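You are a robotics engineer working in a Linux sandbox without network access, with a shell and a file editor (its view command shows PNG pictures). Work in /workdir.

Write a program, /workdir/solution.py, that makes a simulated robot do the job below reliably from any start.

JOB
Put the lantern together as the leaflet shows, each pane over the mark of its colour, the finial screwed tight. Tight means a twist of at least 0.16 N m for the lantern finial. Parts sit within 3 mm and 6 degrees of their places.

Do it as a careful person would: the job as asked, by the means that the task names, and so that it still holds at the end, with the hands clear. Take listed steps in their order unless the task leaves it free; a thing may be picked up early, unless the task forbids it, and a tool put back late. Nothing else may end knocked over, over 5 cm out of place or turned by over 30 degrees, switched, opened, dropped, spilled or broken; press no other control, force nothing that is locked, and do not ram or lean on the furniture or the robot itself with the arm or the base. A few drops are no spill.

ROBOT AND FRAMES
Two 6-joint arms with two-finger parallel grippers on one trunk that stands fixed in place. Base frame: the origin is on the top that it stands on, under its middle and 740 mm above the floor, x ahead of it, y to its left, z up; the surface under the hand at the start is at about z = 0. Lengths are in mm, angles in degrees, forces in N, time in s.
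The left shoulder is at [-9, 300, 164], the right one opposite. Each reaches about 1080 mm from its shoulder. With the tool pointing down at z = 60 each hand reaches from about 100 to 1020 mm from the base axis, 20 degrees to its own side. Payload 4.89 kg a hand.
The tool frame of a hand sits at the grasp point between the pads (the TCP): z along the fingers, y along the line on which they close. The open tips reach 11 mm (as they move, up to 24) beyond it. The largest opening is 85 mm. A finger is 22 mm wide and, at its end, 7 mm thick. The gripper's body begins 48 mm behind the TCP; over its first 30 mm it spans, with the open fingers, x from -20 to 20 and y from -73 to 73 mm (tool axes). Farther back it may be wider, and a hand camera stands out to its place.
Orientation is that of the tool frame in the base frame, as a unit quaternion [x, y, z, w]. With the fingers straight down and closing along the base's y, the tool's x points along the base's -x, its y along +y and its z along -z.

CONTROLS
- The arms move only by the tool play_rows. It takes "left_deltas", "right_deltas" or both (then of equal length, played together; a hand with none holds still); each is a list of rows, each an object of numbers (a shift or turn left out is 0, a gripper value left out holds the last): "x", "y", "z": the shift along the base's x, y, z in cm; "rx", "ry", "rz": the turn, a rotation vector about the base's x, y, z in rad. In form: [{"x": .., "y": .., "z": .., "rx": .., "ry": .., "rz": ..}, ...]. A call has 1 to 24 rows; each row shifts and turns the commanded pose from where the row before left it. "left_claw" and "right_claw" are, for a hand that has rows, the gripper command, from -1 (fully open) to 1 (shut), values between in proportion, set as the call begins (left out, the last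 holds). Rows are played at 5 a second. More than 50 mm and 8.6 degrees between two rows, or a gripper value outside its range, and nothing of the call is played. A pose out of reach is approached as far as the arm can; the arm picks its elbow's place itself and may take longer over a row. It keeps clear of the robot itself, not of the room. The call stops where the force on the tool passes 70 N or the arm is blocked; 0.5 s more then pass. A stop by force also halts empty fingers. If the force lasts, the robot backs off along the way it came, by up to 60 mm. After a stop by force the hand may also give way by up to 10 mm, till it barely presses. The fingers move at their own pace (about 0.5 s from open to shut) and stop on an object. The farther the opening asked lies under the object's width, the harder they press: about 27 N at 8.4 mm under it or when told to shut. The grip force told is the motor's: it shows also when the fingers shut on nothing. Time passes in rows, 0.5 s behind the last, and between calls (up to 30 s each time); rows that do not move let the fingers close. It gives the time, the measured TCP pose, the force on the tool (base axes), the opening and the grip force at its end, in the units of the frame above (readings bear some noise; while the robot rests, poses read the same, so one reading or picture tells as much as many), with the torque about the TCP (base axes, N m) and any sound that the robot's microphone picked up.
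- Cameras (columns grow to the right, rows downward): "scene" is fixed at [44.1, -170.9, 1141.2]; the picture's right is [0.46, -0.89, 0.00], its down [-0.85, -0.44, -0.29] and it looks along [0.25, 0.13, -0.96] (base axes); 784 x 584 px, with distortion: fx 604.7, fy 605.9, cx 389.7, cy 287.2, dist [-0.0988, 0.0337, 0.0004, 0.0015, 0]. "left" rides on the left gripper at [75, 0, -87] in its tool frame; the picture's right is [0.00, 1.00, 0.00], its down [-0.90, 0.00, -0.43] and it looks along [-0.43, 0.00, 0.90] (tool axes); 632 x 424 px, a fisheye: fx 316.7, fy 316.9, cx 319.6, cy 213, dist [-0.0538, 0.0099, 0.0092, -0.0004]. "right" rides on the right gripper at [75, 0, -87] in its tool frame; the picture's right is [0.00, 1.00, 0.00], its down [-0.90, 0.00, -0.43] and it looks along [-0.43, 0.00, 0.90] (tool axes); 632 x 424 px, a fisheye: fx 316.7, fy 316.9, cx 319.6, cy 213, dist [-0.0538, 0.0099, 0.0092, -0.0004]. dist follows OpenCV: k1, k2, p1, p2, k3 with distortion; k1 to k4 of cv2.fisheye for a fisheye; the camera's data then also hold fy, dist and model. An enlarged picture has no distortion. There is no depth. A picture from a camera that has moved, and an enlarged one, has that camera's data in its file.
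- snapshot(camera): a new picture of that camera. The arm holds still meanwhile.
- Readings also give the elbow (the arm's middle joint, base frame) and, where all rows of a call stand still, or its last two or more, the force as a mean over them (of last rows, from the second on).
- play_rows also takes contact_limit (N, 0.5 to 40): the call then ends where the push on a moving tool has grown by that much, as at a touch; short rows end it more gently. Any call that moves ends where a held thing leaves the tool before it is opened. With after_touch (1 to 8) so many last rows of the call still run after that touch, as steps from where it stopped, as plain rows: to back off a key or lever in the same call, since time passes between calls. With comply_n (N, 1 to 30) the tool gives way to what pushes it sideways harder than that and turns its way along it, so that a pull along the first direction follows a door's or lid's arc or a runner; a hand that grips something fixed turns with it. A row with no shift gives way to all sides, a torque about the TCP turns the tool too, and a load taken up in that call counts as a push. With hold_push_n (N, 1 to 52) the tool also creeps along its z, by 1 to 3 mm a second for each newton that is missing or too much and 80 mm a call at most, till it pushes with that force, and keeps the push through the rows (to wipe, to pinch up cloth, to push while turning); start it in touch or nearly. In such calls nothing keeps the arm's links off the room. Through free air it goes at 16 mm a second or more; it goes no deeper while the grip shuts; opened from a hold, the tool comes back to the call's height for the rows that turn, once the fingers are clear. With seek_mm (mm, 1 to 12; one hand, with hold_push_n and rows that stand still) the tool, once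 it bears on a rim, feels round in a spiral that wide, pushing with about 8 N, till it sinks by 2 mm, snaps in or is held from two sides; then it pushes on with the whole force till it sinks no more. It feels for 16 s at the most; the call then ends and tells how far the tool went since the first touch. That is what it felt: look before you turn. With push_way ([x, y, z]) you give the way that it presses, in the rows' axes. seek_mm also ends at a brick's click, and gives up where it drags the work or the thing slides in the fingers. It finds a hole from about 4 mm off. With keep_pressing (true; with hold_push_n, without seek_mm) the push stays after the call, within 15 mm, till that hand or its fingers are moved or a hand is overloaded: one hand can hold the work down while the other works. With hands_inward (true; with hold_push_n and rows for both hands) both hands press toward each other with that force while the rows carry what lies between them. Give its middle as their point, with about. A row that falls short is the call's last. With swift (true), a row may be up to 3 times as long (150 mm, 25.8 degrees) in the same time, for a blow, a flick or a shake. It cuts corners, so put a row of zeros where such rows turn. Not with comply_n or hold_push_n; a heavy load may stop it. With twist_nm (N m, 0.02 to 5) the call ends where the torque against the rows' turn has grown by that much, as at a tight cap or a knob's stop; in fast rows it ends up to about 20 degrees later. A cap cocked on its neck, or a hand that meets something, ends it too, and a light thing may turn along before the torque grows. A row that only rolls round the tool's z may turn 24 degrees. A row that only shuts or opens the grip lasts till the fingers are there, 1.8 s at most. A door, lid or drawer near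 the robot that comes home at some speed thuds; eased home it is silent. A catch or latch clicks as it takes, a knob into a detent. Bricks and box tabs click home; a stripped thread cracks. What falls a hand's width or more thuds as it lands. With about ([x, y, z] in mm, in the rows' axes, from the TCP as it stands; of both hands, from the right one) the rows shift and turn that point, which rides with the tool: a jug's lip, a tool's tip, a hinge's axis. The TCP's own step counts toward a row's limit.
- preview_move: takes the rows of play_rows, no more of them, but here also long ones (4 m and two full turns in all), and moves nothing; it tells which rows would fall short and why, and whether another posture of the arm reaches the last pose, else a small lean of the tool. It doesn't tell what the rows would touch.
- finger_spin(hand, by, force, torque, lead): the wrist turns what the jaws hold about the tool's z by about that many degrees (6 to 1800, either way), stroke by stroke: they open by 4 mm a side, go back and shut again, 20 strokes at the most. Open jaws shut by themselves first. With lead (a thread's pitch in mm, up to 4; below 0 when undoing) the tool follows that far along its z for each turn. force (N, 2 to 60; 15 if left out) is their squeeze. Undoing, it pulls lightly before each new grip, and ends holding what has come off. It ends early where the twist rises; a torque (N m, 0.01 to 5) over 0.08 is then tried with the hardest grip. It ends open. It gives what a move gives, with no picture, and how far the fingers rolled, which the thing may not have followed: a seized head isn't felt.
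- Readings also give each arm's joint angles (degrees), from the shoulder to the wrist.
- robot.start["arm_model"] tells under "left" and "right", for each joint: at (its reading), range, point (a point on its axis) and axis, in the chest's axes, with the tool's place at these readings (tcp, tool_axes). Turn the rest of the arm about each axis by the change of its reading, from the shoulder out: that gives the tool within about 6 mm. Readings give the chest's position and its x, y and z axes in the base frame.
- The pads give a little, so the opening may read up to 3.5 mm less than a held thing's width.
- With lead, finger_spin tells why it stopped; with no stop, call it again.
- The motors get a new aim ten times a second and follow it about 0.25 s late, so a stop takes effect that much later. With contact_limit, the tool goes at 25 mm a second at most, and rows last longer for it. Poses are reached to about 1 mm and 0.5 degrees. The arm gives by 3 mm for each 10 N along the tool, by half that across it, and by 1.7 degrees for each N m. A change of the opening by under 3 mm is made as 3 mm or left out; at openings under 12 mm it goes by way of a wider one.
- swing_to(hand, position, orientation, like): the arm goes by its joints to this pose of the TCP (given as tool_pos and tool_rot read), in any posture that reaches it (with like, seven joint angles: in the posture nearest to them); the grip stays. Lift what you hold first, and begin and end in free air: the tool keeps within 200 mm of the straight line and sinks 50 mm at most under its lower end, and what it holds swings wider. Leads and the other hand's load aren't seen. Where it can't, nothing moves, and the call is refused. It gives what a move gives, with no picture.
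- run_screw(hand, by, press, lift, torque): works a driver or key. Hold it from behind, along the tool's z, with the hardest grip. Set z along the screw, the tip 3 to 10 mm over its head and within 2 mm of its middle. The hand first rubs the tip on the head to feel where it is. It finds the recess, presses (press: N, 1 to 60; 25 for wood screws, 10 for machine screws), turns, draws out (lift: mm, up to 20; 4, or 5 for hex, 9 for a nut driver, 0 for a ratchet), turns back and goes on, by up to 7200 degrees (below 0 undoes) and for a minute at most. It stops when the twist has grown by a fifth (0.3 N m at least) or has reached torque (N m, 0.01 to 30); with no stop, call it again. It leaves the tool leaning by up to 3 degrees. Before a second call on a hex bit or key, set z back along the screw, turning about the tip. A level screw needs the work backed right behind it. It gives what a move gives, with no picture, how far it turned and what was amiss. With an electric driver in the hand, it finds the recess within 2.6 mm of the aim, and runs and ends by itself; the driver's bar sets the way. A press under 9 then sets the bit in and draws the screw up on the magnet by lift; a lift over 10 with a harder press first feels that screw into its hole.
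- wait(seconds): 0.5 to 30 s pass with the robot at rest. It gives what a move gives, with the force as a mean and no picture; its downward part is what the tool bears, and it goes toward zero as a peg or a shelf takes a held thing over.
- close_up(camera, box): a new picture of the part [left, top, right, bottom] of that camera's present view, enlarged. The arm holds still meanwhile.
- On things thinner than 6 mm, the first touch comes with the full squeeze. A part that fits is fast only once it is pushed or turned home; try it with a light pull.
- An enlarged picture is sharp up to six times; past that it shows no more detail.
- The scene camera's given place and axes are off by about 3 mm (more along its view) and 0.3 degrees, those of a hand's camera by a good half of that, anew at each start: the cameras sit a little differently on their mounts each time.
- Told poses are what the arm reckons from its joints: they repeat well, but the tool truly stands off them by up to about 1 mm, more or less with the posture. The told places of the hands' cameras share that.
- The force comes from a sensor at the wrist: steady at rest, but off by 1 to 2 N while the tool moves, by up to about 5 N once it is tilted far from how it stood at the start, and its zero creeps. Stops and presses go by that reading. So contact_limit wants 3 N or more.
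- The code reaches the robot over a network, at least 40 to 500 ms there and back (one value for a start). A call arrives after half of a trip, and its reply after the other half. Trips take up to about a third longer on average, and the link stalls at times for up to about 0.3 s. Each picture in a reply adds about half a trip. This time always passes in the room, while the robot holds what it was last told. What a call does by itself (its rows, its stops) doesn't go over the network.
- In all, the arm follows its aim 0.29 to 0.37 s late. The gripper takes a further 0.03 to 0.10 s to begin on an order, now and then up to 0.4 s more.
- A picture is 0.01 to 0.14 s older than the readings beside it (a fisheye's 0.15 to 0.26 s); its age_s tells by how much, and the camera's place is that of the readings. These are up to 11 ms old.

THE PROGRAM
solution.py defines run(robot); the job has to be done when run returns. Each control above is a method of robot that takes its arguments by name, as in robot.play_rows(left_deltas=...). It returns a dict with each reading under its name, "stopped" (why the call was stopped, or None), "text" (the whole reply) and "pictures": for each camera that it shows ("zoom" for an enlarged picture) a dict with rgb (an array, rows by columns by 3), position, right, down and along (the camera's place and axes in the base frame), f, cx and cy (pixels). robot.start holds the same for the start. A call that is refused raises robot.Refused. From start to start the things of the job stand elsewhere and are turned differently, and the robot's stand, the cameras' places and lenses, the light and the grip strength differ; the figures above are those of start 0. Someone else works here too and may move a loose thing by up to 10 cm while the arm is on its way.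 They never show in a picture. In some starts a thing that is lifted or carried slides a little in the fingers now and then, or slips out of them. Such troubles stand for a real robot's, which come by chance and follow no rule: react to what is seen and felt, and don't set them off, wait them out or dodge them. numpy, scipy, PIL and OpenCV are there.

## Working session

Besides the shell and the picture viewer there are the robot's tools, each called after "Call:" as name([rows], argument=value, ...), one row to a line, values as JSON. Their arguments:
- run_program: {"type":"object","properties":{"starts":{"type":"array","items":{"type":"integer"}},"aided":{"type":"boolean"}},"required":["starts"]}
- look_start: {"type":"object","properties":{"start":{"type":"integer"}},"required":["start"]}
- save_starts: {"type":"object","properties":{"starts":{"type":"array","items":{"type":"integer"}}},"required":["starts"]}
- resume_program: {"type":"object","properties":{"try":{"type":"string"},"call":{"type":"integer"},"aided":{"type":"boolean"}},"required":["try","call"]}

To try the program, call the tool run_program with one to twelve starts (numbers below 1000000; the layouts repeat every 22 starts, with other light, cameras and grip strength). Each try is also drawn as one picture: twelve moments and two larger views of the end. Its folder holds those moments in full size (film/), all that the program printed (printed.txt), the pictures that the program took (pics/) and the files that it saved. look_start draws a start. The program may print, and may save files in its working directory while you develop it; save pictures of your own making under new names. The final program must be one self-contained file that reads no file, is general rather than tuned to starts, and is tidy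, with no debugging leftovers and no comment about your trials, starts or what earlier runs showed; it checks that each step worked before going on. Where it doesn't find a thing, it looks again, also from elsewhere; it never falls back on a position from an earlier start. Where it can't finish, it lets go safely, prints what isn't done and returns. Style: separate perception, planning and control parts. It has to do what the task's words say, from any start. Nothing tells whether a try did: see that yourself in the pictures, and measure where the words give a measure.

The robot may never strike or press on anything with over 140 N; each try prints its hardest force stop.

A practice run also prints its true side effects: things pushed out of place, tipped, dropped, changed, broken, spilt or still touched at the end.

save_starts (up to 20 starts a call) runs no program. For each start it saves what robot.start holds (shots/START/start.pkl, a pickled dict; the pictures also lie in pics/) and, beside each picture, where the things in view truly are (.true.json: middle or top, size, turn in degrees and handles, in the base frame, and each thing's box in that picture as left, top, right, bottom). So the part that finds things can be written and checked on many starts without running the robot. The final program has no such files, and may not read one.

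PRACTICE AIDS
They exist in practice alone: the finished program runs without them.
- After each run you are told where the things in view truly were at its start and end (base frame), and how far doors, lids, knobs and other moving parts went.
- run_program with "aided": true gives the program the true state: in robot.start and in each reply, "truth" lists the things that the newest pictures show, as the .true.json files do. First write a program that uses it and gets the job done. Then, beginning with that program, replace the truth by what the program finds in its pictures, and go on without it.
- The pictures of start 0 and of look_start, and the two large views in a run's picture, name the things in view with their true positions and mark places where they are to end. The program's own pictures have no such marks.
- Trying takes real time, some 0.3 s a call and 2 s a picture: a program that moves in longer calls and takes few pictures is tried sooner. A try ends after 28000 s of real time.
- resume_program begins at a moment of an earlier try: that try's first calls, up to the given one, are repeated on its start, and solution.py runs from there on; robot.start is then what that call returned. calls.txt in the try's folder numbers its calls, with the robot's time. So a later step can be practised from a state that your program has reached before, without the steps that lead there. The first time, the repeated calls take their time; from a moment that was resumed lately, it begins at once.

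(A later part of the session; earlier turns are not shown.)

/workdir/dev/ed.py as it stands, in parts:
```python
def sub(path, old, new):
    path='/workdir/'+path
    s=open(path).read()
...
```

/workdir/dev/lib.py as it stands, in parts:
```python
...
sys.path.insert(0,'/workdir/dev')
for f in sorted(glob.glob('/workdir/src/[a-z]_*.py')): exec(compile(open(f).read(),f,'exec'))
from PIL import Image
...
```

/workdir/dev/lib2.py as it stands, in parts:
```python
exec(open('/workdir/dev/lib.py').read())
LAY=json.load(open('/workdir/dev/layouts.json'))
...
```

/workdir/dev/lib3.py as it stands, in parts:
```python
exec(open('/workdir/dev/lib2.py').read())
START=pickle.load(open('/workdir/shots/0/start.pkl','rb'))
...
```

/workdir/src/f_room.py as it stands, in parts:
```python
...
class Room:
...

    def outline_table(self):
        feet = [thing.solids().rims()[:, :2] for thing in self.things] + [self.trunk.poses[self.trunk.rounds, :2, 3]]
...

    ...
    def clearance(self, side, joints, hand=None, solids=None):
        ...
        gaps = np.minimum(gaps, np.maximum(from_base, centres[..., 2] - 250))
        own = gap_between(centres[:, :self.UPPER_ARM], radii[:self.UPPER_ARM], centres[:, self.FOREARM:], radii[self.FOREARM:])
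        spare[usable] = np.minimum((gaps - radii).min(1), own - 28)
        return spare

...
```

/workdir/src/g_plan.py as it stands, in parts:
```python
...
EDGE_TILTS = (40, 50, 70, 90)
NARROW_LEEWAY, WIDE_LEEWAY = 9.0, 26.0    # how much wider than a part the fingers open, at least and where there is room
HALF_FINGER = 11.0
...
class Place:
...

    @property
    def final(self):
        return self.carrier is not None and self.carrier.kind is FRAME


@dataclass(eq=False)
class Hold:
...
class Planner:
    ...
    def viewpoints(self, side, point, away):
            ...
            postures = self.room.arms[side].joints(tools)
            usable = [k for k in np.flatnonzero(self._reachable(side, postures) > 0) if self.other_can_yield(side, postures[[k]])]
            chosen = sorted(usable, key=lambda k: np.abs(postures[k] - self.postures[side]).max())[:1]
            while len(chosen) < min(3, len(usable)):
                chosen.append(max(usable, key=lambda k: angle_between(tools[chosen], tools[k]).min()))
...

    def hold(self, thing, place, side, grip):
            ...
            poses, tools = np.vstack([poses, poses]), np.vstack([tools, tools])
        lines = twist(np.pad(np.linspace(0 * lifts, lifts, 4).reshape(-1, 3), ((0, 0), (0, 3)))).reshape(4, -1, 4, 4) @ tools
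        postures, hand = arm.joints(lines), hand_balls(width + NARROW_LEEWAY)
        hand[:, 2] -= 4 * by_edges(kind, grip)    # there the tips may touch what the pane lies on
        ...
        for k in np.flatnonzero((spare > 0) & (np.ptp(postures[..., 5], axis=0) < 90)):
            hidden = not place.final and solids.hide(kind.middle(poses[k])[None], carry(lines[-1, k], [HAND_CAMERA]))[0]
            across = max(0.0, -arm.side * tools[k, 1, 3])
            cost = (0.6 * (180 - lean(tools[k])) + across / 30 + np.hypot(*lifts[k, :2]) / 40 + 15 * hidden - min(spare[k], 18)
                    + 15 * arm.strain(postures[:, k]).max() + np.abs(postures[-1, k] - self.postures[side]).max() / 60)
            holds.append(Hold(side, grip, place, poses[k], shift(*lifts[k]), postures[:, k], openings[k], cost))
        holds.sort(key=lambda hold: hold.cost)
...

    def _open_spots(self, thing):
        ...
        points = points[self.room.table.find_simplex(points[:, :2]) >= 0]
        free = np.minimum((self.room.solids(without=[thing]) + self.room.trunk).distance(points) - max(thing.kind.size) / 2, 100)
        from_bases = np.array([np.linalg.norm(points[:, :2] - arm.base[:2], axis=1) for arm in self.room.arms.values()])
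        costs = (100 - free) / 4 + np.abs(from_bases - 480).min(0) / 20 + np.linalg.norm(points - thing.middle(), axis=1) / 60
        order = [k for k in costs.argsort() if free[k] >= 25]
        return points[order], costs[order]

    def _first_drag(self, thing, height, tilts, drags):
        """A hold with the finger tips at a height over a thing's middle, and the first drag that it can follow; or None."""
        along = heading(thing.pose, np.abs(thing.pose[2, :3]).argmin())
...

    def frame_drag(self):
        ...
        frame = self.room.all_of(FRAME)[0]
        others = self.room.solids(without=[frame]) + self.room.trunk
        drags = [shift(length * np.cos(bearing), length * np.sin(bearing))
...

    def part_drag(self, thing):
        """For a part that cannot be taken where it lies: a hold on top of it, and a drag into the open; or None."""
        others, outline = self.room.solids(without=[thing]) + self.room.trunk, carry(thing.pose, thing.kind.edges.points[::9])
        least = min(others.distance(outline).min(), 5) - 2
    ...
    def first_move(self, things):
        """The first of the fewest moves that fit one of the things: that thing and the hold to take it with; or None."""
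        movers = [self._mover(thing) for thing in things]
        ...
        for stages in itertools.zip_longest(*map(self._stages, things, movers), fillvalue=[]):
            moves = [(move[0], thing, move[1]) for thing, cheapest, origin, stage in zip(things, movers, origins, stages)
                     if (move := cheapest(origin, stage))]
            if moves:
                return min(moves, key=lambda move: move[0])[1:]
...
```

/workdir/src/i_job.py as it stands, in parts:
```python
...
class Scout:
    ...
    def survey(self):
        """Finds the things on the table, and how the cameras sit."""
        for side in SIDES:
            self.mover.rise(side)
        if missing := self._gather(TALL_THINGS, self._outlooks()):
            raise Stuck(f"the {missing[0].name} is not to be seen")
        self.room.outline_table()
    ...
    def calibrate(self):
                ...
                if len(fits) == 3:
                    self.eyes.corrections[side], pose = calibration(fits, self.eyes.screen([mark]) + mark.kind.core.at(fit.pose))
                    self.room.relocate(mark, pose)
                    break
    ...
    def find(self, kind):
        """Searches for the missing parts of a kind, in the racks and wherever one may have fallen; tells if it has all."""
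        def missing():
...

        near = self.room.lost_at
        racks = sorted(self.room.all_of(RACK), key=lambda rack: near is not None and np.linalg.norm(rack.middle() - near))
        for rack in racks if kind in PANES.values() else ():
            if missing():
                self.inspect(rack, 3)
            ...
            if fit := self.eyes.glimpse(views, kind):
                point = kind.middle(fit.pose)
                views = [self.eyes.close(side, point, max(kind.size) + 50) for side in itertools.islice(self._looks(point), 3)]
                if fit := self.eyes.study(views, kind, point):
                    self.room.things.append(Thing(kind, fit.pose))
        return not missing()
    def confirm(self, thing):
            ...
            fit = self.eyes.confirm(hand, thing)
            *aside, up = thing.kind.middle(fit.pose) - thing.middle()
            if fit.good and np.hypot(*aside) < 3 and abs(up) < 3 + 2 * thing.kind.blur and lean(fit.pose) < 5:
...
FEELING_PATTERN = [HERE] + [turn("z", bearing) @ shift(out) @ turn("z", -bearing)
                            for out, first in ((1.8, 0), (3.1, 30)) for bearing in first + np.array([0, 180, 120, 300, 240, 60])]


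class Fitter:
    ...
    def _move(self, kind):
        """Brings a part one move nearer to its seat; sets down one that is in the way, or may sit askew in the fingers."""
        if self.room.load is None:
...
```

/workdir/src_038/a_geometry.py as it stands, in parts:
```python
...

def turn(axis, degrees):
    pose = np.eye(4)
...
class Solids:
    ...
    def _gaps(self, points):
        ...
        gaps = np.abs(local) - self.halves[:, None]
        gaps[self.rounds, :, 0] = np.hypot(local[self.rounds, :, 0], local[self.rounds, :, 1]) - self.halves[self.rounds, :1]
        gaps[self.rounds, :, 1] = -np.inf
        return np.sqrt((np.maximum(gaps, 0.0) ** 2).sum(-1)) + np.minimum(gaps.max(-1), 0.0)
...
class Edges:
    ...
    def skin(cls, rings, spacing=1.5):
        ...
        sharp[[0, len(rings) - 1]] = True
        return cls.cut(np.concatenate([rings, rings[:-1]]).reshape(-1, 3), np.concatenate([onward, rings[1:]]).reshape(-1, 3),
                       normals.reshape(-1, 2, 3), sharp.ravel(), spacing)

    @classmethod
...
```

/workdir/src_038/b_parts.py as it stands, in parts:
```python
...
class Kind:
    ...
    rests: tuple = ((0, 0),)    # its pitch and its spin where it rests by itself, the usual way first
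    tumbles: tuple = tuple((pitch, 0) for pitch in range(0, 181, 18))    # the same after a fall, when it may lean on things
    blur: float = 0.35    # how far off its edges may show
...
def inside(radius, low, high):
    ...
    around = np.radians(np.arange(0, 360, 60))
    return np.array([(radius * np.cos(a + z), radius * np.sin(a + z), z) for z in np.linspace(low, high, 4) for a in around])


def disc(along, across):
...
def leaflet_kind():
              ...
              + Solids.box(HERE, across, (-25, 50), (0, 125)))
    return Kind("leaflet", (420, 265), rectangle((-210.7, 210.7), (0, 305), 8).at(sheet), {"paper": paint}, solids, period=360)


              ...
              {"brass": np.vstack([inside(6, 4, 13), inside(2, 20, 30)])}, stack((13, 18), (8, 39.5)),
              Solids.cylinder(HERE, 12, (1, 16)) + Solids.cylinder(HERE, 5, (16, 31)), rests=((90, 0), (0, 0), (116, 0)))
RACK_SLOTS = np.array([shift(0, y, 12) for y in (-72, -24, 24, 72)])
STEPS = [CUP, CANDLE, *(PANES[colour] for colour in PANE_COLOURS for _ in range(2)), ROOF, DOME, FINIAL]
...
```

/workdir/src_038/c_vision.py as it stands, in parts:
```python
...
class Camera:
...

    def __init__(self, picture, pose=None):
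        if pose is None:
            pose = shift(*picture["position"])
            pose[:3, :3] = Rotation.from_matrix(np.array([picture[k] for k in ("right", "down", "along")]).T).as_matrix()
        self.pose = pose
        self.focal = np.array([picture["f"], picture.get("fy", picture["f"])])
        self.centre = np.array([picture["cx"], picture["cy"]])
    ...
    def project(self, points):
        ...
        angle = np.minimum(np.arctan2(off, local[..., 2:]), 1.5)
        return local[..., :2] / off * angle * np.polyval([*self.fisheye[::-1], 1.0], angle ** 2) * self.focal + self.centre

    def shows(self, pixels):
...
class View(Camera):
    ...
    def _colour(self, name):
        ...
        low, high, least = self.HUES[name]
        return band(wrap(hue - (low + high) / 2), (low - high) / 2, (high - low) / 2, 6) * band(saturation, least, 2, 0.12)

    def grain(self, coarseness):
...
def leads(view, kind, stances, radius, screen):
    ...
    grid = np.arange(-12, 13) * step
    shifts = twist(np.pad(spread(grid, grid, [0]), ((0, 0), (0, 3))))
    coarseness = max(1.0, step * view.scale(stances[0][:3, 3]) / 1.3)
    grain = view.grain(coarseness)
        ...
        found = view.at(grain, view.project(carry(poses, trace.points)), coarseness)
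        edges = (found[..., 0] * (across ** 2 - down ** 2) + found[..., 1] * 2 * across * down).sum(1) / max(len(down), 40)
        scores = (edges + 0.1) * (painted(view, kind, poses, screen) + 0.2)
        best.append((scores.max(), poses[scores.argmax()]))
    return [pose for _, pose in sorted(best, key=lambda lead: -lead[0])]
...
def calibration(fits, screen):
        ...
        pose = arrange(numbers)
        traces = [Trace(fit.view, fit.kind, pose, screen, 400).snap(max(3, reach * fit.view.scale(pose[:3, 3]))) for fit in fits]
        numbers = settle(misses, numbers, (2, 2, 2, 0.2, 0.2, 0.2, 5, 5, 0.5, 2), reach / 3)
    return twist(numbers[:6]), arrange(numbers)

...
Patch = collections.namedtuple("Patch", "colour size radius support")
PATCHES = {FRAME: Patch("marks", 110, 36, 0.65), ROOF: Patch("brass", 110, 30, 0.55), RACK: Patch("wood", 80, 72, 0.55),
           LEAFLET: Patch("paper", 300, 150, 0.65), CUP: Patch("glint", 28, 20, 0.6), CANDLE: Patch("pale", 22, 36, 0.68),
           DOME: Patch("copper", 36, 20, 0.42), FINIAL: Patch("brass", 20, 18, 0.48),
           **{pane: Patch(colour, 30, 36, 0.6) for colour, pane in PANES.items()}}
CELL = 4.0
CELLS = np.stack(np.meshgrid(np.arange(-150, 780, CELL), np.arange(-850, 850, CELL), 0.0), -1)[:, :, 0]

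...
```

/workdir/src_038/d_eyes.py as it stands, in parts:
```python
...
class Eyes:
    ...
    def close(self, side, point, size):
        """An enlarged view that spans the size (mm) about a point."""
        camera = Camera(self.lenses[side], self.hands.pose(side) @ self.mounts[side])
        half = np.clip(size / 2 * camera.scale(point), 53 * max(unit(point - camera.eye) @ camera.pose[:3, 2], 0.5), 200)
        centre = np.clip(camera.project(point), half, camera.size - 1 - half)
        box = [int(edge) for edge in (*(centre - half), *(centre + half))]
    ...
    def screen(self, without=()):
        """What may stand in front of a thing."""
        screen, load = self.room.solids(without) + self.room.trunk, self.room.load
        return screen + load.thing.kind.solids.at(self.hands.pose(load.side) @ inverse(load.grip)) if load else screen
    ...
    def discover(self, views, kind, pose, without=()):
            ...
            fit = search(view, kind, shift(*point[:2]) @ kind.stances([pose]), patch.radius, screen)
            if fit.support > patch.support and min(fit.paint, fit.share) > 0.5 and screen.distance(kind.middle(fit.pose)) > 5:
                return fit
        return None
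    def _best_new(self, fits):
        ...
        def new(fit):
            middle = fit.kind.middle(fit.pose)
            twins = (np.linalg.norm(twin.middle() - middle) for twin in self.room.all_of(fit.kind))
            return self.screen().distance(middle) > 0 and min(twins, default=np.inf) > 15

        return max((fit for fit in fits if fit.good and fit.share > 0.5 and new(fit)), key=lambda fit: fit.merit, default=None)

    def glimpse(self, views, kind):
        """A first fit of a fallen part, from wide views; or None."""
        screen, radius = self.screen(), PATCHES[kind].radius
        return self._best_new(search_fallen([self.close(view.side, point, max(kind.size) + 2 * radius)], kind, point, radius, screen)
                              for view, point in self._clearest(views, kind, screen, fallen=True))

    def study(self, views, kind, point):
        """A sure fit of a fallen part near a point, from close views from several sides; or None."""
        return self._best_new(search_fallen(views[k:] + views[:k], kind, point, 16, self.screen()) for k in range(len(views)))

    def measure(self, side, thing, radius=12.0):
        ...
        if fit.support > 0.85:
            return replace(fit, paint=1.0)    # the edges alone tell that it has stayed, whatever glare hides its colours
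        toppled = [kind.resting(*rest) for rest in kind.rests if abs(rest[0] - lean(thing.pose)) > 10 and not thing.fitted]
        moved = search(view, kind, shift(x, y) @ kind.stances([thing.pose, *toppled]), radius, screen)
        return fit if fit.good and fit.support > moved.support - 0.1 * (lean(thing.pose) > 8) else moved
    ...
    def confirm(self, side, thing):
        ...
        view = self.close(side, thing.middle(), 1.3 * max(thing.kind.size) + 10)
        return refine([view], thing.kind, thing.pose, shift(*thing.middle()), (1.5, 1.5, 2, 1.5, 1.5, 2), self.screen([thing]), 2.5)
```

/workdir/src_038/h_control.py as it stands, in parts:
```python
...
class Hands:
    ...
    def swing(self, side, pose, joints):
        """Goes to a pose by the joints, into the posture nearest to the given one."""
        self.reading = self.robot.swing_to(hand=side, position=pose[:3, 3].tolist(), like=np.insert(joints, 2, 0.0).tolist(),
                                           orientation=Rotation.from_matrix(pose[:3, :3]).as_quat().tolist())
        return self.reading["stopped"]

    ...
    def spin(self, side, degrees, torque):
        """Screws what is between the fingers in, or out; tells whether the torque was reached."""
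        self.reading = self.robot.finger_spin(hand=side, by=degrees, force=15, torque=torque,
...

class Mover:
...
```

```bash
cd /workdir; rm -rf src_040; cp -r src src_040; cat > /tmp/e.py <<'E'
exec(open('/workdir/dev/ed.py').read())
A,B,C,D,F,G,H,I=('src/'+n for n in 'a_geometry.py b_parts.py c_vision.py d_eyes.py f_room.py g_plan.py h_control.py i_job.py'.split())
sub(A,'''        gaps[self.rounds, :, 0] = np.hypot(local[self.rounds, :, 0], local[self.rounds, :, 1]) - self.halves[self.rounds, :1]
''','''        from_axis = np.hypot(local[self.rounds, :, 0], local[self.rounds, :, 1])
        gaps[self.rounds, :, 0] = from_axis - self.halves[self.rounds, :1]
''')
sub(A,'''        return cls.cut(np.concatenate([rings, rings[:-1]]).reshape(-1, 3), np.concatenate([onward, rings[1:]]).reshape(-1, 3),
                       normals.reshape(-1, 2, 3), sharp.ravel(), spacing)
''','''        starts, ends = np.concatenate([rings, rings[:-1]]), np.concatenate([onward, rings[1:]])
        return cls.cut(starts.reshape(-1, 3), ends.reshape(-1, 3), normals.reshape(-1, 2, 3), sharp.ravel(), spacing)
''')
sub(B,'# the same after a fall, when it may lean on things','# the same after a fall, against things')
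sub(B,'''    return np.array([(radius * np.cos(a + z), radius * np.sin(a + z), z) for z in np.linspace(low, high, 4) for a in around])
''','''    return np.array([(radius * np.cos(a + z), radius * np.sin(a + z), z)
                     for z in np.linspace(low, high, 4) for a in around])
''')
sub(B,'''    return Kind("leaflet", (420, 265), rectangle((-210.7, 210.7), (0, 305), 8).at(sheet), {"paper": paint}, solids, period=360)
''','''    edges = rectangle((-210.7, 210.7), (0, 305), 8).at(sheet)
    return Kind("leaflet", (420, 265), edges, {"paper": paint}, solids, period=360)
''')
sub(B,''' + Solids.cylinder(HERE, 5, (16, 31)), rests=((90, 0), (0, 0), (116, 0)))''',''' + Solids.cylinder(HERE, 5, (16, 31)),
              rests=((90, 0), (0, 0), (116, 0)))''')
sub(C,'''            pose = shift(*picture["position"])
            pose[:3, :3] = Rotation.from_matrix(np.array([picture[k] for k in ("right", "down", "along")]).T).as_matrix()
        self.pose = pose
''','''        self.pose = shift(*picture["position"])
        axes = np.array([picture[name] for name in ("right", "down", "along")]).T
        self.pose[:3, :3] = Rotation.from_matrix(axes).as_matrix()
''')
sub(C,'''    def __init__(self, picture, pose=None):
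        if pose is None:
''','''    def __init__(self, picture):
''')
sub(D,'''        camera = Camera(self.lenses[side], self.hands.pose(side) @ self.mounts[side])
        half = np.clip(size / 2 * camera.scale(point), 53 * max(unit(point - camera.eye) @ camera.pose[:3, 2], 0.5), 200)
''','''        camera = Camera(self.lenses[side])
        camera.pose = self.hands.pose(side) @ self.mounts[side]
        sharpest = 53 * max(unit(point - camera.eye) @ camera.pose[:3, 2], 0.5)
        half = np.clip(size / 2 * camera.scale(point), sharpest, 200)
''')
sub(C,'''        return local[..., :2] / off * angle * np.polyval([*self.fisheye[::-1], 1.0], angle ** 2) * self.focal + self.centre
''','''        stretch = np.polyval([*self.fisheye[::-1], 1.0], angle ** 2)
        return local[..., :2] / off * angle * stretch * self.focal + self.centre
''')
sub(C,'''        return band(wrap(hue - (low + high) / 2), (low - high) / 2, (high - low) / 2, 6) * band(saturation, least, 2, 0.12)
''','''        middle, half = (low + high) / 2, (high - low) / 2
        return band(wrap(hue - middle), -half, half, 6) * band(saturation, least, 2, 0.12)
''')
sub(C,'''        edges = (found[..., 0] * (across ** 2 - down ** 2) + found[..., 1] * 2 * across * down).sum(1) / max(len(down), 40)
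        scores = (edges + 0.1) * (painted(view, kind, poses, screen) + 0.2)
''','''        matches = found[..., 0] * (across ** 2 - down ** 2) + found[..., 1] * 2 * across * down
        scores = (matches.sum(1) / max(len(down), 40) + 0.1) * (painted(view, kind, poses, screen) + 0.2)
''')
sub(C,'''        traces = [Trace(fit.view, fit.kind, pose, screen, 400).snap(max(3, reach * fit.view.scale(pose[:3, 3]))) for fit in fits]
''','''        traces = [Trace(fit.view, fit.kind, pose, screen, 400).snap(max(3, reach * fit.view.scale(pose[:3, 3])))
                  for fit in fits]
''')
s=open('/workdir/'+C).read(); a=s.index('PATCHES = {'); b=s.index('CELL = 4.0')
sub(C,s[a:b],'''PATCHES = {FRAME: Patch("marks", 110, 36, 0.65), ROOF: Patch("brass", 110, 30, 0.55),
           RACK: Patch("wood", 80, 72, 0.55), LEAFLET: Patch("paper", 300, 150, 0.65),
           CUP: Patch("glint", 28, 20, 0.6), CANDLE: Patch("pale", 22, 36, 0.68),
           DOME: Patch("copper", 36, 20, 0.42), FINIAL: Patch("brass", 20, 18, 0.48),
           **{pane: Patch(colour, 30, 36, 0.6) for colour, pane in PANES.items()}}
''')
sub(D,'''            if fit.support > patch.support and min(fit.paint, fit.share) > 0.5 and screen.distance(kind.middle(fit.pose)) > 5:
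''','''            if fit.support > patch.support and min(fit.paint, fit.share) > 0.5 and screen.distance(fit.middle) > 5:
''')
sub(C,'''    @property
    def good(self):''','''    @property
    def middle(self):
        return self.kind.middle(self.pose)

    @property
    def good(self):''')
sub(D,'''            middle = fit.kind.middle(fit.pose)
            twins = (np.linalg.norm(twin.middle() - middle) for twin in self.room.all_of(fit.kind))
            return self.screen().distance(middle) > 0 and min(twins, default=np.inf) > 15

        return max((fit for fit in fits if fit.good and fit.share > 0.5 and new(fit)), key=lambda fit: fit.merit, default=None)
''','''            twins = (np.linalg.norm(twin.middle() - fit.middle) for twin in self.room.all_of(fit.kind))
            return self.screen().distance(fit.middle) > 0 and min(twins, default=np.inf) > 15

        sure = [fit for fit in fits if fit.good and fit.share > 0.5 and new(fit)]
        return max(sure, key=lambda fit: fit.merit, default=None)
''')
sub(D,'''        screen, radius = self.screen(), PATCHES[kind].radius
        return self._best_new(search_fallen([self.close(view.side, point, max(kind.size) + 2 * radius)], kind, point, radius, screen)
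''','''        screen, radius = self.screen(), PATCHES[kind].radius
        size = max(kind.size) + 2 * radius
        return self._best_new(search_fallen([self.close(view.side, point, size)], kind, point, radius, screen)
''')
sub(D,'''        return self._best_new(search_fallen(views[k:] + views[:k], kind, point, 16, self.screen()) for k in range(len(views)))
''','''        orders = [views[k:] + views[:k] for k in range(len(views))]
        return self._best_new(search_fallen(order, kind, point, 16, self.screen()) for order in orders)
''')
sub(D,'# the edges alone tell that it has stayed, whatever glare hides its colours','# the edges tell that it has stayed, even if glare hides its colours')
sub(D,'''        toppled = [kind.resting(*rest) for rest in kind.rests if abs(rest[0] - lean(thing.pose)) > 10 and not thing.fitted]
''','''        toppled = [kind.resting(pitch, spin) for pitch, spin in kind.rests
                   if abs(pitch - lean(thing.pose)) > 10 and not thing.fitted]
''')
sub(D,'''        return refine([view], thing.kind, thing.pose, shift(*thing.middle()), (1.5, 1.5, 2, 1.5, 1.5, 2), self.screen([thing]), 2.5)
''','''        spreads = (1.5, 1.5, 2, 1.5, 1.5, 2)
        return refine([view], thing.kind, thing.pose, shift(*thing.middle()), spreads, self.screen([thing]), 2.5)
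''')
sub(F,'''        own = gap_between(centres[:, :self.UPPER_ARM], radii[:self.UPPER_ARM], centres[:, self.FOREARM:], radii[self.FOREARM:])
''','''        inner, outer = slice(self.UPPER_ARM), slice(self.FOREARM, None)
        own = gap_between(centres[:, inner], radii[inner], centres[:, outer], radii[outer])
''')
sub(G,'# how much wider than a part the fingers open, at least and where there is room','# how much wider than a part the fingers open: at least, and at most')
sub(G,'''            usable = [k for k in np.flatnonzero(self._reachable(side, postures) > 0) if self.other_can_yield(side, postures[[k]])]
''','''            usable = [k for k in np.flatnonzero(self._reachable(side, postures) > 0)
                      if self.other_can_yield(side, postures[[k]])]
''')
sub(G,'''        lines = twist(np.pad(np.linspace(0 * lifts, lifts, 4).reshape(-1, 3), ((0, 0), (0, 3)))).reshape(4, -1, 4, 4) @ tools
''','''        lines = shifts_by(np.linspace(0 * lifts, lifts, 4)) @ tools
''')
sub(C,'''    shifts = twist(np.pad(spread(grid, grid, [0]), ((0, 0), (0, 3))))
''','''    shifts = shifts_by(spread(grid, grid, [0]))
''')
sub(A,'''def turn(axis, degrees):''','''def shifts_by(vectors):
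    poses = np.tile(np.eye(4), (*vectors.shape[:-1], 1, 1))
    poses[..., :3, 3] = vectors
    return poses


def turn(axis, degrees):''')
sub(G,'''            hidden = not place.final and solids.hide(kind.middle(poses[k])[None], carry(lines[-1, k], [HAND_CAMERA]))[0]
            across = max(0.0, -arm.side * tools[k, 1, 3])
            cost = (0.6 * (180 - lean(tools[k])) + across / 30 + np.hypot(*lifts[k, :2]) / 40 + 15 * hidden - min(spare[k], 18)
                    + 15 * arm.strain(postures[:, k]).max() + np.abs(postures[-1, k] - self.postures[side]).max() / 60)
''','''            hidden = not place.final and solids.hide(kind.middle(poses[k])[None], carry(lines[-1, k], [HAND_CAMERA]))[0]
            slant, across, aslant = 180 - lean(tools[k]), max(0.0, -arm.side * tools[k, 1, 3]), np.hypot(*lifts[k, :2])
            strain, travel = arm.strain(postures[:, k]).max(), np.abs(postures[-1, k] - self.postures[side]).max()
            cost = 0.6 * slant + across / 30 + aslant / 40 + 15 * hidden - min(spare[k], 18) + 15 * strain + travel / 60
''')
sub(F,'''    def outline_table(self):''','''    def obstacles(self, without=()):
        """The things and the robot's own body."""
        return self.solids(without) + self.trunk

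    def outline_table(self):''')
sub(D,'self.room.solids(without) + self.room.trunk, self.room.load','self.room.obstacles(without), self.room.load')
sub(G,'''        free = np.minimum((self.room.solids(without=[thing]) + self.room.trunk).distance(points) - max(thing.kind.size) / 2, 100)
        from_bases = np.array([np.linalg.norm(points[:, :2] - arm.base[:2], axis=1) for arm in self.room.arms.values()])
        costs = (100 - free) / 4 + np.abs(from_bases - 480).min(0) / 20 + np.linalg.norm(points - thing.middle(), axis=1) / 60
''','''        free = np.minimum(self.room.obstacles(without=[thing]).distance(points) - max(thing.kind.size) / 2, 100)
        from_bases = np.array([np.linalg.norm(points[:, :2] - arm.base[:2], axis=1) for arm in self.room.arms.values()])
        from_thing = np.linalg.norm(points - thing.middle(), axis=1)
        costs = (100 - free) / 4 + np.abs(from_bases - 480).min(0) / 20 + from_thing / 60
''')
sub(G,'"""A hold with the finger tips at a height over a thing\'s middle, and the first drag that it can follow; or None."""','"""A hold with the finger tips at a height on a thing, and the first drag that it can follow; or None."""')
sub(G,'others = self.room.solids(without=[frame]) + self.room.trunk','others = self.room.obstacles(without=[frame])')
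sub(G,'others, outline = self.room.solids(without=[thing]) + self.room.trunk, carry','others, outline = self.room.obstacles(without=[thing]), carry')
sub(G,'"""The first of the fewest moves that fit one of the things: that thing and the hold to take it with; or None."""','"""The thing that takes the fewest moves to fit, and the hold for the first of them; or None."""')
sub(G,'''            moves = [(move[0], thing, move[1]) for thing, cheapest, origin, stage in zip(things, movers, origins, stages)
''','''            moves = [(move[0], thing, move[1])
                     for thing, cheapest, origin, stage in zip(things, movers, origins, stages)
''')
sub(H,'''        self.reading = self.robot.swing_to(hand=side, position=pose[:3, 3].tolist(), like=np.insert(joints, 2, 0.0).tolist(),
                                           orientation=Rotation.from_matrix(pose[:3, :3]).as_quat().tolist())
''','''        orientation = Rotation.from_matrix(pose[:3, :3]).as_quat()
        self.reading = self.robot.swing_to(hand=side, position=pose[:3, 3].tolist(), orientation=orientation.tolist(),
                                           like=np.insert(joints, 2, 0.0).tolist())
''')
sub(H,'''        """Screws what is between the fingers in, or out; tells whether the torque was reached."""
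        self.reading = self.robot.finger_spin(hand=side, by=degrees, force=15, torque=torque,
                                              lead=float(np.sign(degrees)) * THREAD_PITCH)
''','''        """Screws in what is between the fingers, and lets go of it; tells whether the torque was reached."""
        self.reading = self.robot.finger_spin(hand=side, by=degrees, force=15, torque=torque, lead=THREAD_PITCH)
''')
sub(H,'"""Lowers a held part until it rests, more firmly if it binds in its guide; tells how far above the goal it is."""','"""Lowers a held part until it rests, more firmly if it binds in its guide; tells its height over the goal."""')
sub(I,'''        for side in SIDES:
            fits = []
            for posture in () if side in self.eyes.corrections else self.mover.planner().viewpoints(side, mark.middle(), 150):
''','''        for side in [side for side in SIDES if side not in self.eyes.corrections]:
            fits = []
            for posture in self.mover.planner().viewpoints(side, mark.middle(), 150):
''')
sub(I,'''                    self.eyes.corrections[side], pose = calibration(fits, self.eyes.screen([mark]) + mark.kind.core.at(fit.pose))
''','''                    screen = self.eyes.screen([mark]) + mark.kind.core.at(fit.pose)
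                    self.eyes.corrections[side], pose = calibration(fits, screen)
''')
sub(I,'"""Searches for the missing parts of a kind, in the racks and wherever one may have fallen; tells if it has all."""','"""Seeks the missing parts of a kind, in the racks and wherever one may have fallen; tells if it has all."""')
sub(I,'''        near = self.room.lost_at
        racks = sorted(self.room.all_of(RACK), key=lambda rack: near is not None and np.linalg.norm(rack.middle() - near))
        for rack in racks if kind in PANES.values() else ():
''','''        near, racks = self.room.lost_at, self.room.all_of(RACK) if kind in PANES.values() else []
        for rack in sorted(racks, key=lambda rack: near is not None and np.linalg.norm(rack.middle() - near)):
''')
sub(I,'''                point = kind.middle(fit.pose)
                views = [self.eyes.close(side, point, max(kind.size) + 50) for side in itertools.islice(self._looks(point), 3)]
                if fit := self.eyes.study(views, kind, point):
''','''                looks = itertools.islice(self._looks(fit.middle), 3)
                views = [self.eyes.close(side, fit.middle, max(kind.size) + 50) for side in looks]
                if fit := self.eyes.study(views, kind, fit.middle):
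''')
sub(I,'*aside, up = thing.kind.middle(fit.pose) - thing.middle()','*aside, up = fit.middle - thing.middle()')
sub(I,'''                            for out, first in ((1.8, 0), (3.1, 30)) for bearing in first + np.array([0, 180, 120, 300, 240, 60])]
''','''                            for out, first in ((1.8, 0), (3.1, 30))
                            for bearing in first + np.array([0, 180, 120, 300, 240, 60])]
''')
sub(I,'"""Brings a part one move nearer to its seat; sets down one that is in the way, or may sit askew in the fingers."""','"""Brings a part one move nearer to its seat; sets down one that is in the way or may be held askew."""')
E
python3 /tmp/e.py; awk 'length>120 {print FILENAME":"FNR": "$0}' src/*.py; ./build.sh; grep -n "Camera(" dev/lib*.py src/*.py | cut -c1-140; grep -n "#" solution.py | grep -v "=====" | cut -c1-150; cat /tmp/sa.txt /tmp/sb.txt | wc -l; grep -h FAIL /tmp/sa.txt /tmp/sb.txt
```

```text
dev/lib.py:29:    p=pic(d['file']); c=inverse(Camera(p).pose)@d['pose']; v=View(d['side'],p,c if np.abs(c-HERE).max()>1e-4 else None,d['grey
src/c_vision.py:362:    camera = Camera(picture)
src/d_eyes.py:11:        self.mounts = {side: inverse(hands.pose(side)) @ Camera(self.lenses[side]).pose for side in SIDES}
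src/d_eyes.py:28:        camera = Camera(self.lenses[side])
249:PANE_COLOURS = ("red", "yellow", "green", "blue")    # the leaflet's order
250:MARK_COLOURS = ("green", "blue", "red", "yellow") * 2    # anticlockwise from the frame's x axis
258:    size: tuple    # width, height
260:    paint: dict    # colour: points that show it
262:    core: Solids = field(default_factory=Solids)    # what hides its own edges
263:    period: float = 0.0    # the turn about z after which it looks the same; 0 for turned parts
264:    rests: tuple = ((0, 0),)    # its pitch and its spin where it rests by itself, the usual way first
265:    tumbles: tuple = tuple((pitch, 0) for pitch in range(0, 181, 18))    # the same after a fall, against things
266:    blur: float = 0.35    # how far off its edges may show
267:    tint: float = np.inf    # how far below its top it shows its colour from above
384:    pinch: float    # the height at which the pads take it
385:    width: float    # its width there
386:    base: Kind    # what it is fitted to
387:    seat: float    # its height on that
388:    guide: float    # how far above that it enters its guide
389:    tilt: float    # how far the hand may lean when fitting it
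390:    slant: float = 50.0    # how far it may lean elsewhere
415:    carrier: "Thing" = None    # the frame or the rack that it is in
416:    votes: collections.Counter = field(default_factory=collections.Counter)    # for a pane, what it has looked like
620:    support: float    # the share of the edges in sight that the picture bears out
621:    paint: float    # how well the colours agree
622:    share: float    # the share of the edges that is in sight
749:# The colour and the size of the patch by which a kind is noticed, how far off its middle that may lie,
750:# and the support that tells it from anything else.
805:        self.corrections = {}    # from where a camera is told to be to where it is
877:            return replace(fit, paint=1.0)    # the edges tell that it has stayed, even if glare hides its colours
905:        swing = 0.3 if kind is DOME else 3.0    # a ball's swing does not show
906:        spreads = (1.5, 0.7, 4, 0.7, swing, 3 if kind is ROOF else 1)    # the roof's round neck may roll
1012:    # Shares of the upper arm and forearm, mm inward, mm along the wrist link, radius, berth given to things.
1033:BASE_BERTH = 99.0    # that an arm gives to the axis of the other one's base
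1057:    doubtful: bool = False    # it may sit askew in the fingers
1067:    SHOULDER, UPPER_ARM, FOREARM = 5, 12, 23    # where these end among an arm's balls
1072:        self.hands = dict.fromkeys(SIDES, hand_balls(FULL_OPENING))    # with what they carry
1074:        self.lost_at = None    # where a part was last known to be
1075:        self.failures = collections.defaultdict(list)    # for each arm, postures at which something went wrong
1076:        self.table = None    # the part of it that things were seen to stand on, once the tall ones are known
1232:GRIP_TILTS = (0, 15, 30, 40, 45, 50, 60, 75, 90, 105, 120, 135, 180)    # of the hand against the part's axis
1234:NARROW_LEEWAY, WIDE_LEEWAY = 9.0, 26.0    # how much wider than a part the fingers open: at least, and at most
1250:        corner = turn("z", -90) @ shift(3.5, 0, 75)    # of the finger tips: a little beyond the pane's far face
1360:        hand[:, 2] -= 4 * by_edges(kind, grip)    # there the tips may touch what the pane lies on
1507:REAR_PAN = 45.0    # from there on the shoulder is behind its own base, where nothing stands
1508:FOLDED = (-45, 65, 20, 90, 0)    # the other joints, with the hand high over the base
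1509:LIGHT_PUSH, FIRM_PUSH = 5.0, 12.0    # N
1680:# Out and up, and how far the wrist is pitched, swung and rolled; none of them turns the shoulder.
1821:ATTEMPTS = 30    # moves and setbacks for one part
1823:SOCKET_PLAY = 6.0    # of the shut fingers in the frame's socket
1824:MOST_SLIDE = 23.0    # of a part between the pads
1991:            self.room.lose(thing)    # it may have toppled
3
```

```bash
cd /workdir; pgrep -af t38; cat /tmp/sa.txt /tmp/sb.txt | wc -l; grep -h "FAIL\|Error" /tmp/sa.txt /tmp/sb.txt; diff -rq src src_040; awk 'length>120' src/*.py | wc -l; cmp solution.py <(cat src/[a-z]_*.py) && echo "solution.py is the plain build"
```

```text
19
Files src/a_geometry.py and src_040/a_geometry.py differ
Files src/b_parts.py and src_040/b_parts.py differ
Files src/c_vision.py and src_040/c_vision.py differ
Files src/d_eyes.py and src_040/d_eyes.py differ
Files src/f_room.py and src_040/f_room.py differ
Files src/g_plan.py and src_040/g_plan.py differ
Files src/h_control.py and src_040/h_control.py differ
Files src/i_job.py and src_040/i_job.py differ
0
solution.py is the plain build
```

```bash
cd /workdir
cat > /tmp/reg.py <<'E'
import sys
lib=open('/workdir/dev/lib.py').read().replace('/workdir/src/','/workdir/'+sys.argv[1]+'/')
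exec(lib); exec(open('/workdir/dev/lib2.py').read().split('\n',1)[1])
D=dumps('040_start330'); out=[]
for n,kind in ((475,FINIAL),(569,ROOF)):
    v=mkview(D[n]); R=room_at('040_start330',n); t=R.all_of(kind)[0]
    f=search(v,kind,shift(*t.middle()[:2])@kind.stances([t.pose]),12,R.solids([t])+R.trunk); out.append((f.pose.round(4).tolist()[0],round(f.support,5),round(f.paint,5)))
R=room_at('040_start330',115); P=Planner(R,{s:R.arms[s].posture(0,380,380) for s in SIDES})
for kind in (CUP,PANES['red'],FINIAL):
    t,h=P.first_move(R.loose(kind)); out.append((h.side,round(h.cost,5),h.postures[0].round(3).tolist()))
h,d=P.part_drag(R.loose(DOME)[0]); out.append((round(h.cost,5),d[:2,3].round(3).tolist()))
print(out)
E
python3 /tmp/reg.py src > /tmp/r1.txt; python3 /tmp/reg.py src_040 > /tmp/r2.txt; cmp /tmp/r1.txt /tmp/r2.txt && echo same; cut -c1-400 /tmp/r1.txt
python3 - <<'E'
import symtable,builtins
src=open('/workdir/solution.py').read(); top=symtable.symtable(src,'s','exec'); defined={s.get_name() for s in top.get_symbols() if s.is_assigned() or s.is_imported()}
def walk(t):
    for s in t.get_symbols():
        if s.is_global() and s.is_referenced() and s.get_name() not in defined and not hasattr(builtins,s.get_name()): print('undefined',t.get_name(),s.get_name())
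    for c in t.get_children(): walk(c)
walk(top); print('names checked')
E
```

```text
same
undefined top self
undefined top point
undefined top radius
undefined top tops
undefined top line
names checkedTraceback (most recent call last):
  File "/tmp/reg.py", line 8, in <module>
    R=room_at('040_start330',115); P=Planner(R,{s:R.arms[s].posture(0,380,380) for s in SIDES})
  File "<string>", line 21, in room_at
KeyError: 115
Traceback (most recent call last):
  File "/tmp/reg.py", line 8, in <module>
    R=room_at('040_start330',115); P=Planner(R,{s:R.arms[s].posture(0,380,380) for s in SIDES})
  File "<string>", line 21, in room_at
KeyError: 115
```

```bash
cd /workdir; sed -i "s/room_at('040_start330',115)/room_at('040_start330',max(n for n in D if n<=71))/" /tmp/reg.py; python3 /tmp/reg.py src > /tmp/r1.txt; python3 /tmp/reg.py src_040 > /tmp/r2.txt; test -s /tmp/r1.txt && cmp /tmp/r1.txt /tmp/r2.txt && echo same; cut -c1-600 /tmp/r1.txt
```

```text
same
[([-0.0, 0.6502, -0.7598, 405.782], np.float64(0.88494), np.float64(0.97907)), ([0.5322, -0.8466, 0.0, 326.9272], np.float64(0.96875), np.float64(0.96022)), ('left', np.float64(-7.62915), [55.959, 46.462, 70.664, 117.126, 90.0, -6.336]), ('left', np.float64(-10.87063), [30.824, 3.88, 123.751, 127.631, 90.0, 42.079]), ('right', np.float64(-4.17399), [-24.384, -2.76, 147.014, 144.254, 90.0, -64.548]), (np.float64(-10.43037), [-21.811, 47.67])]
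```

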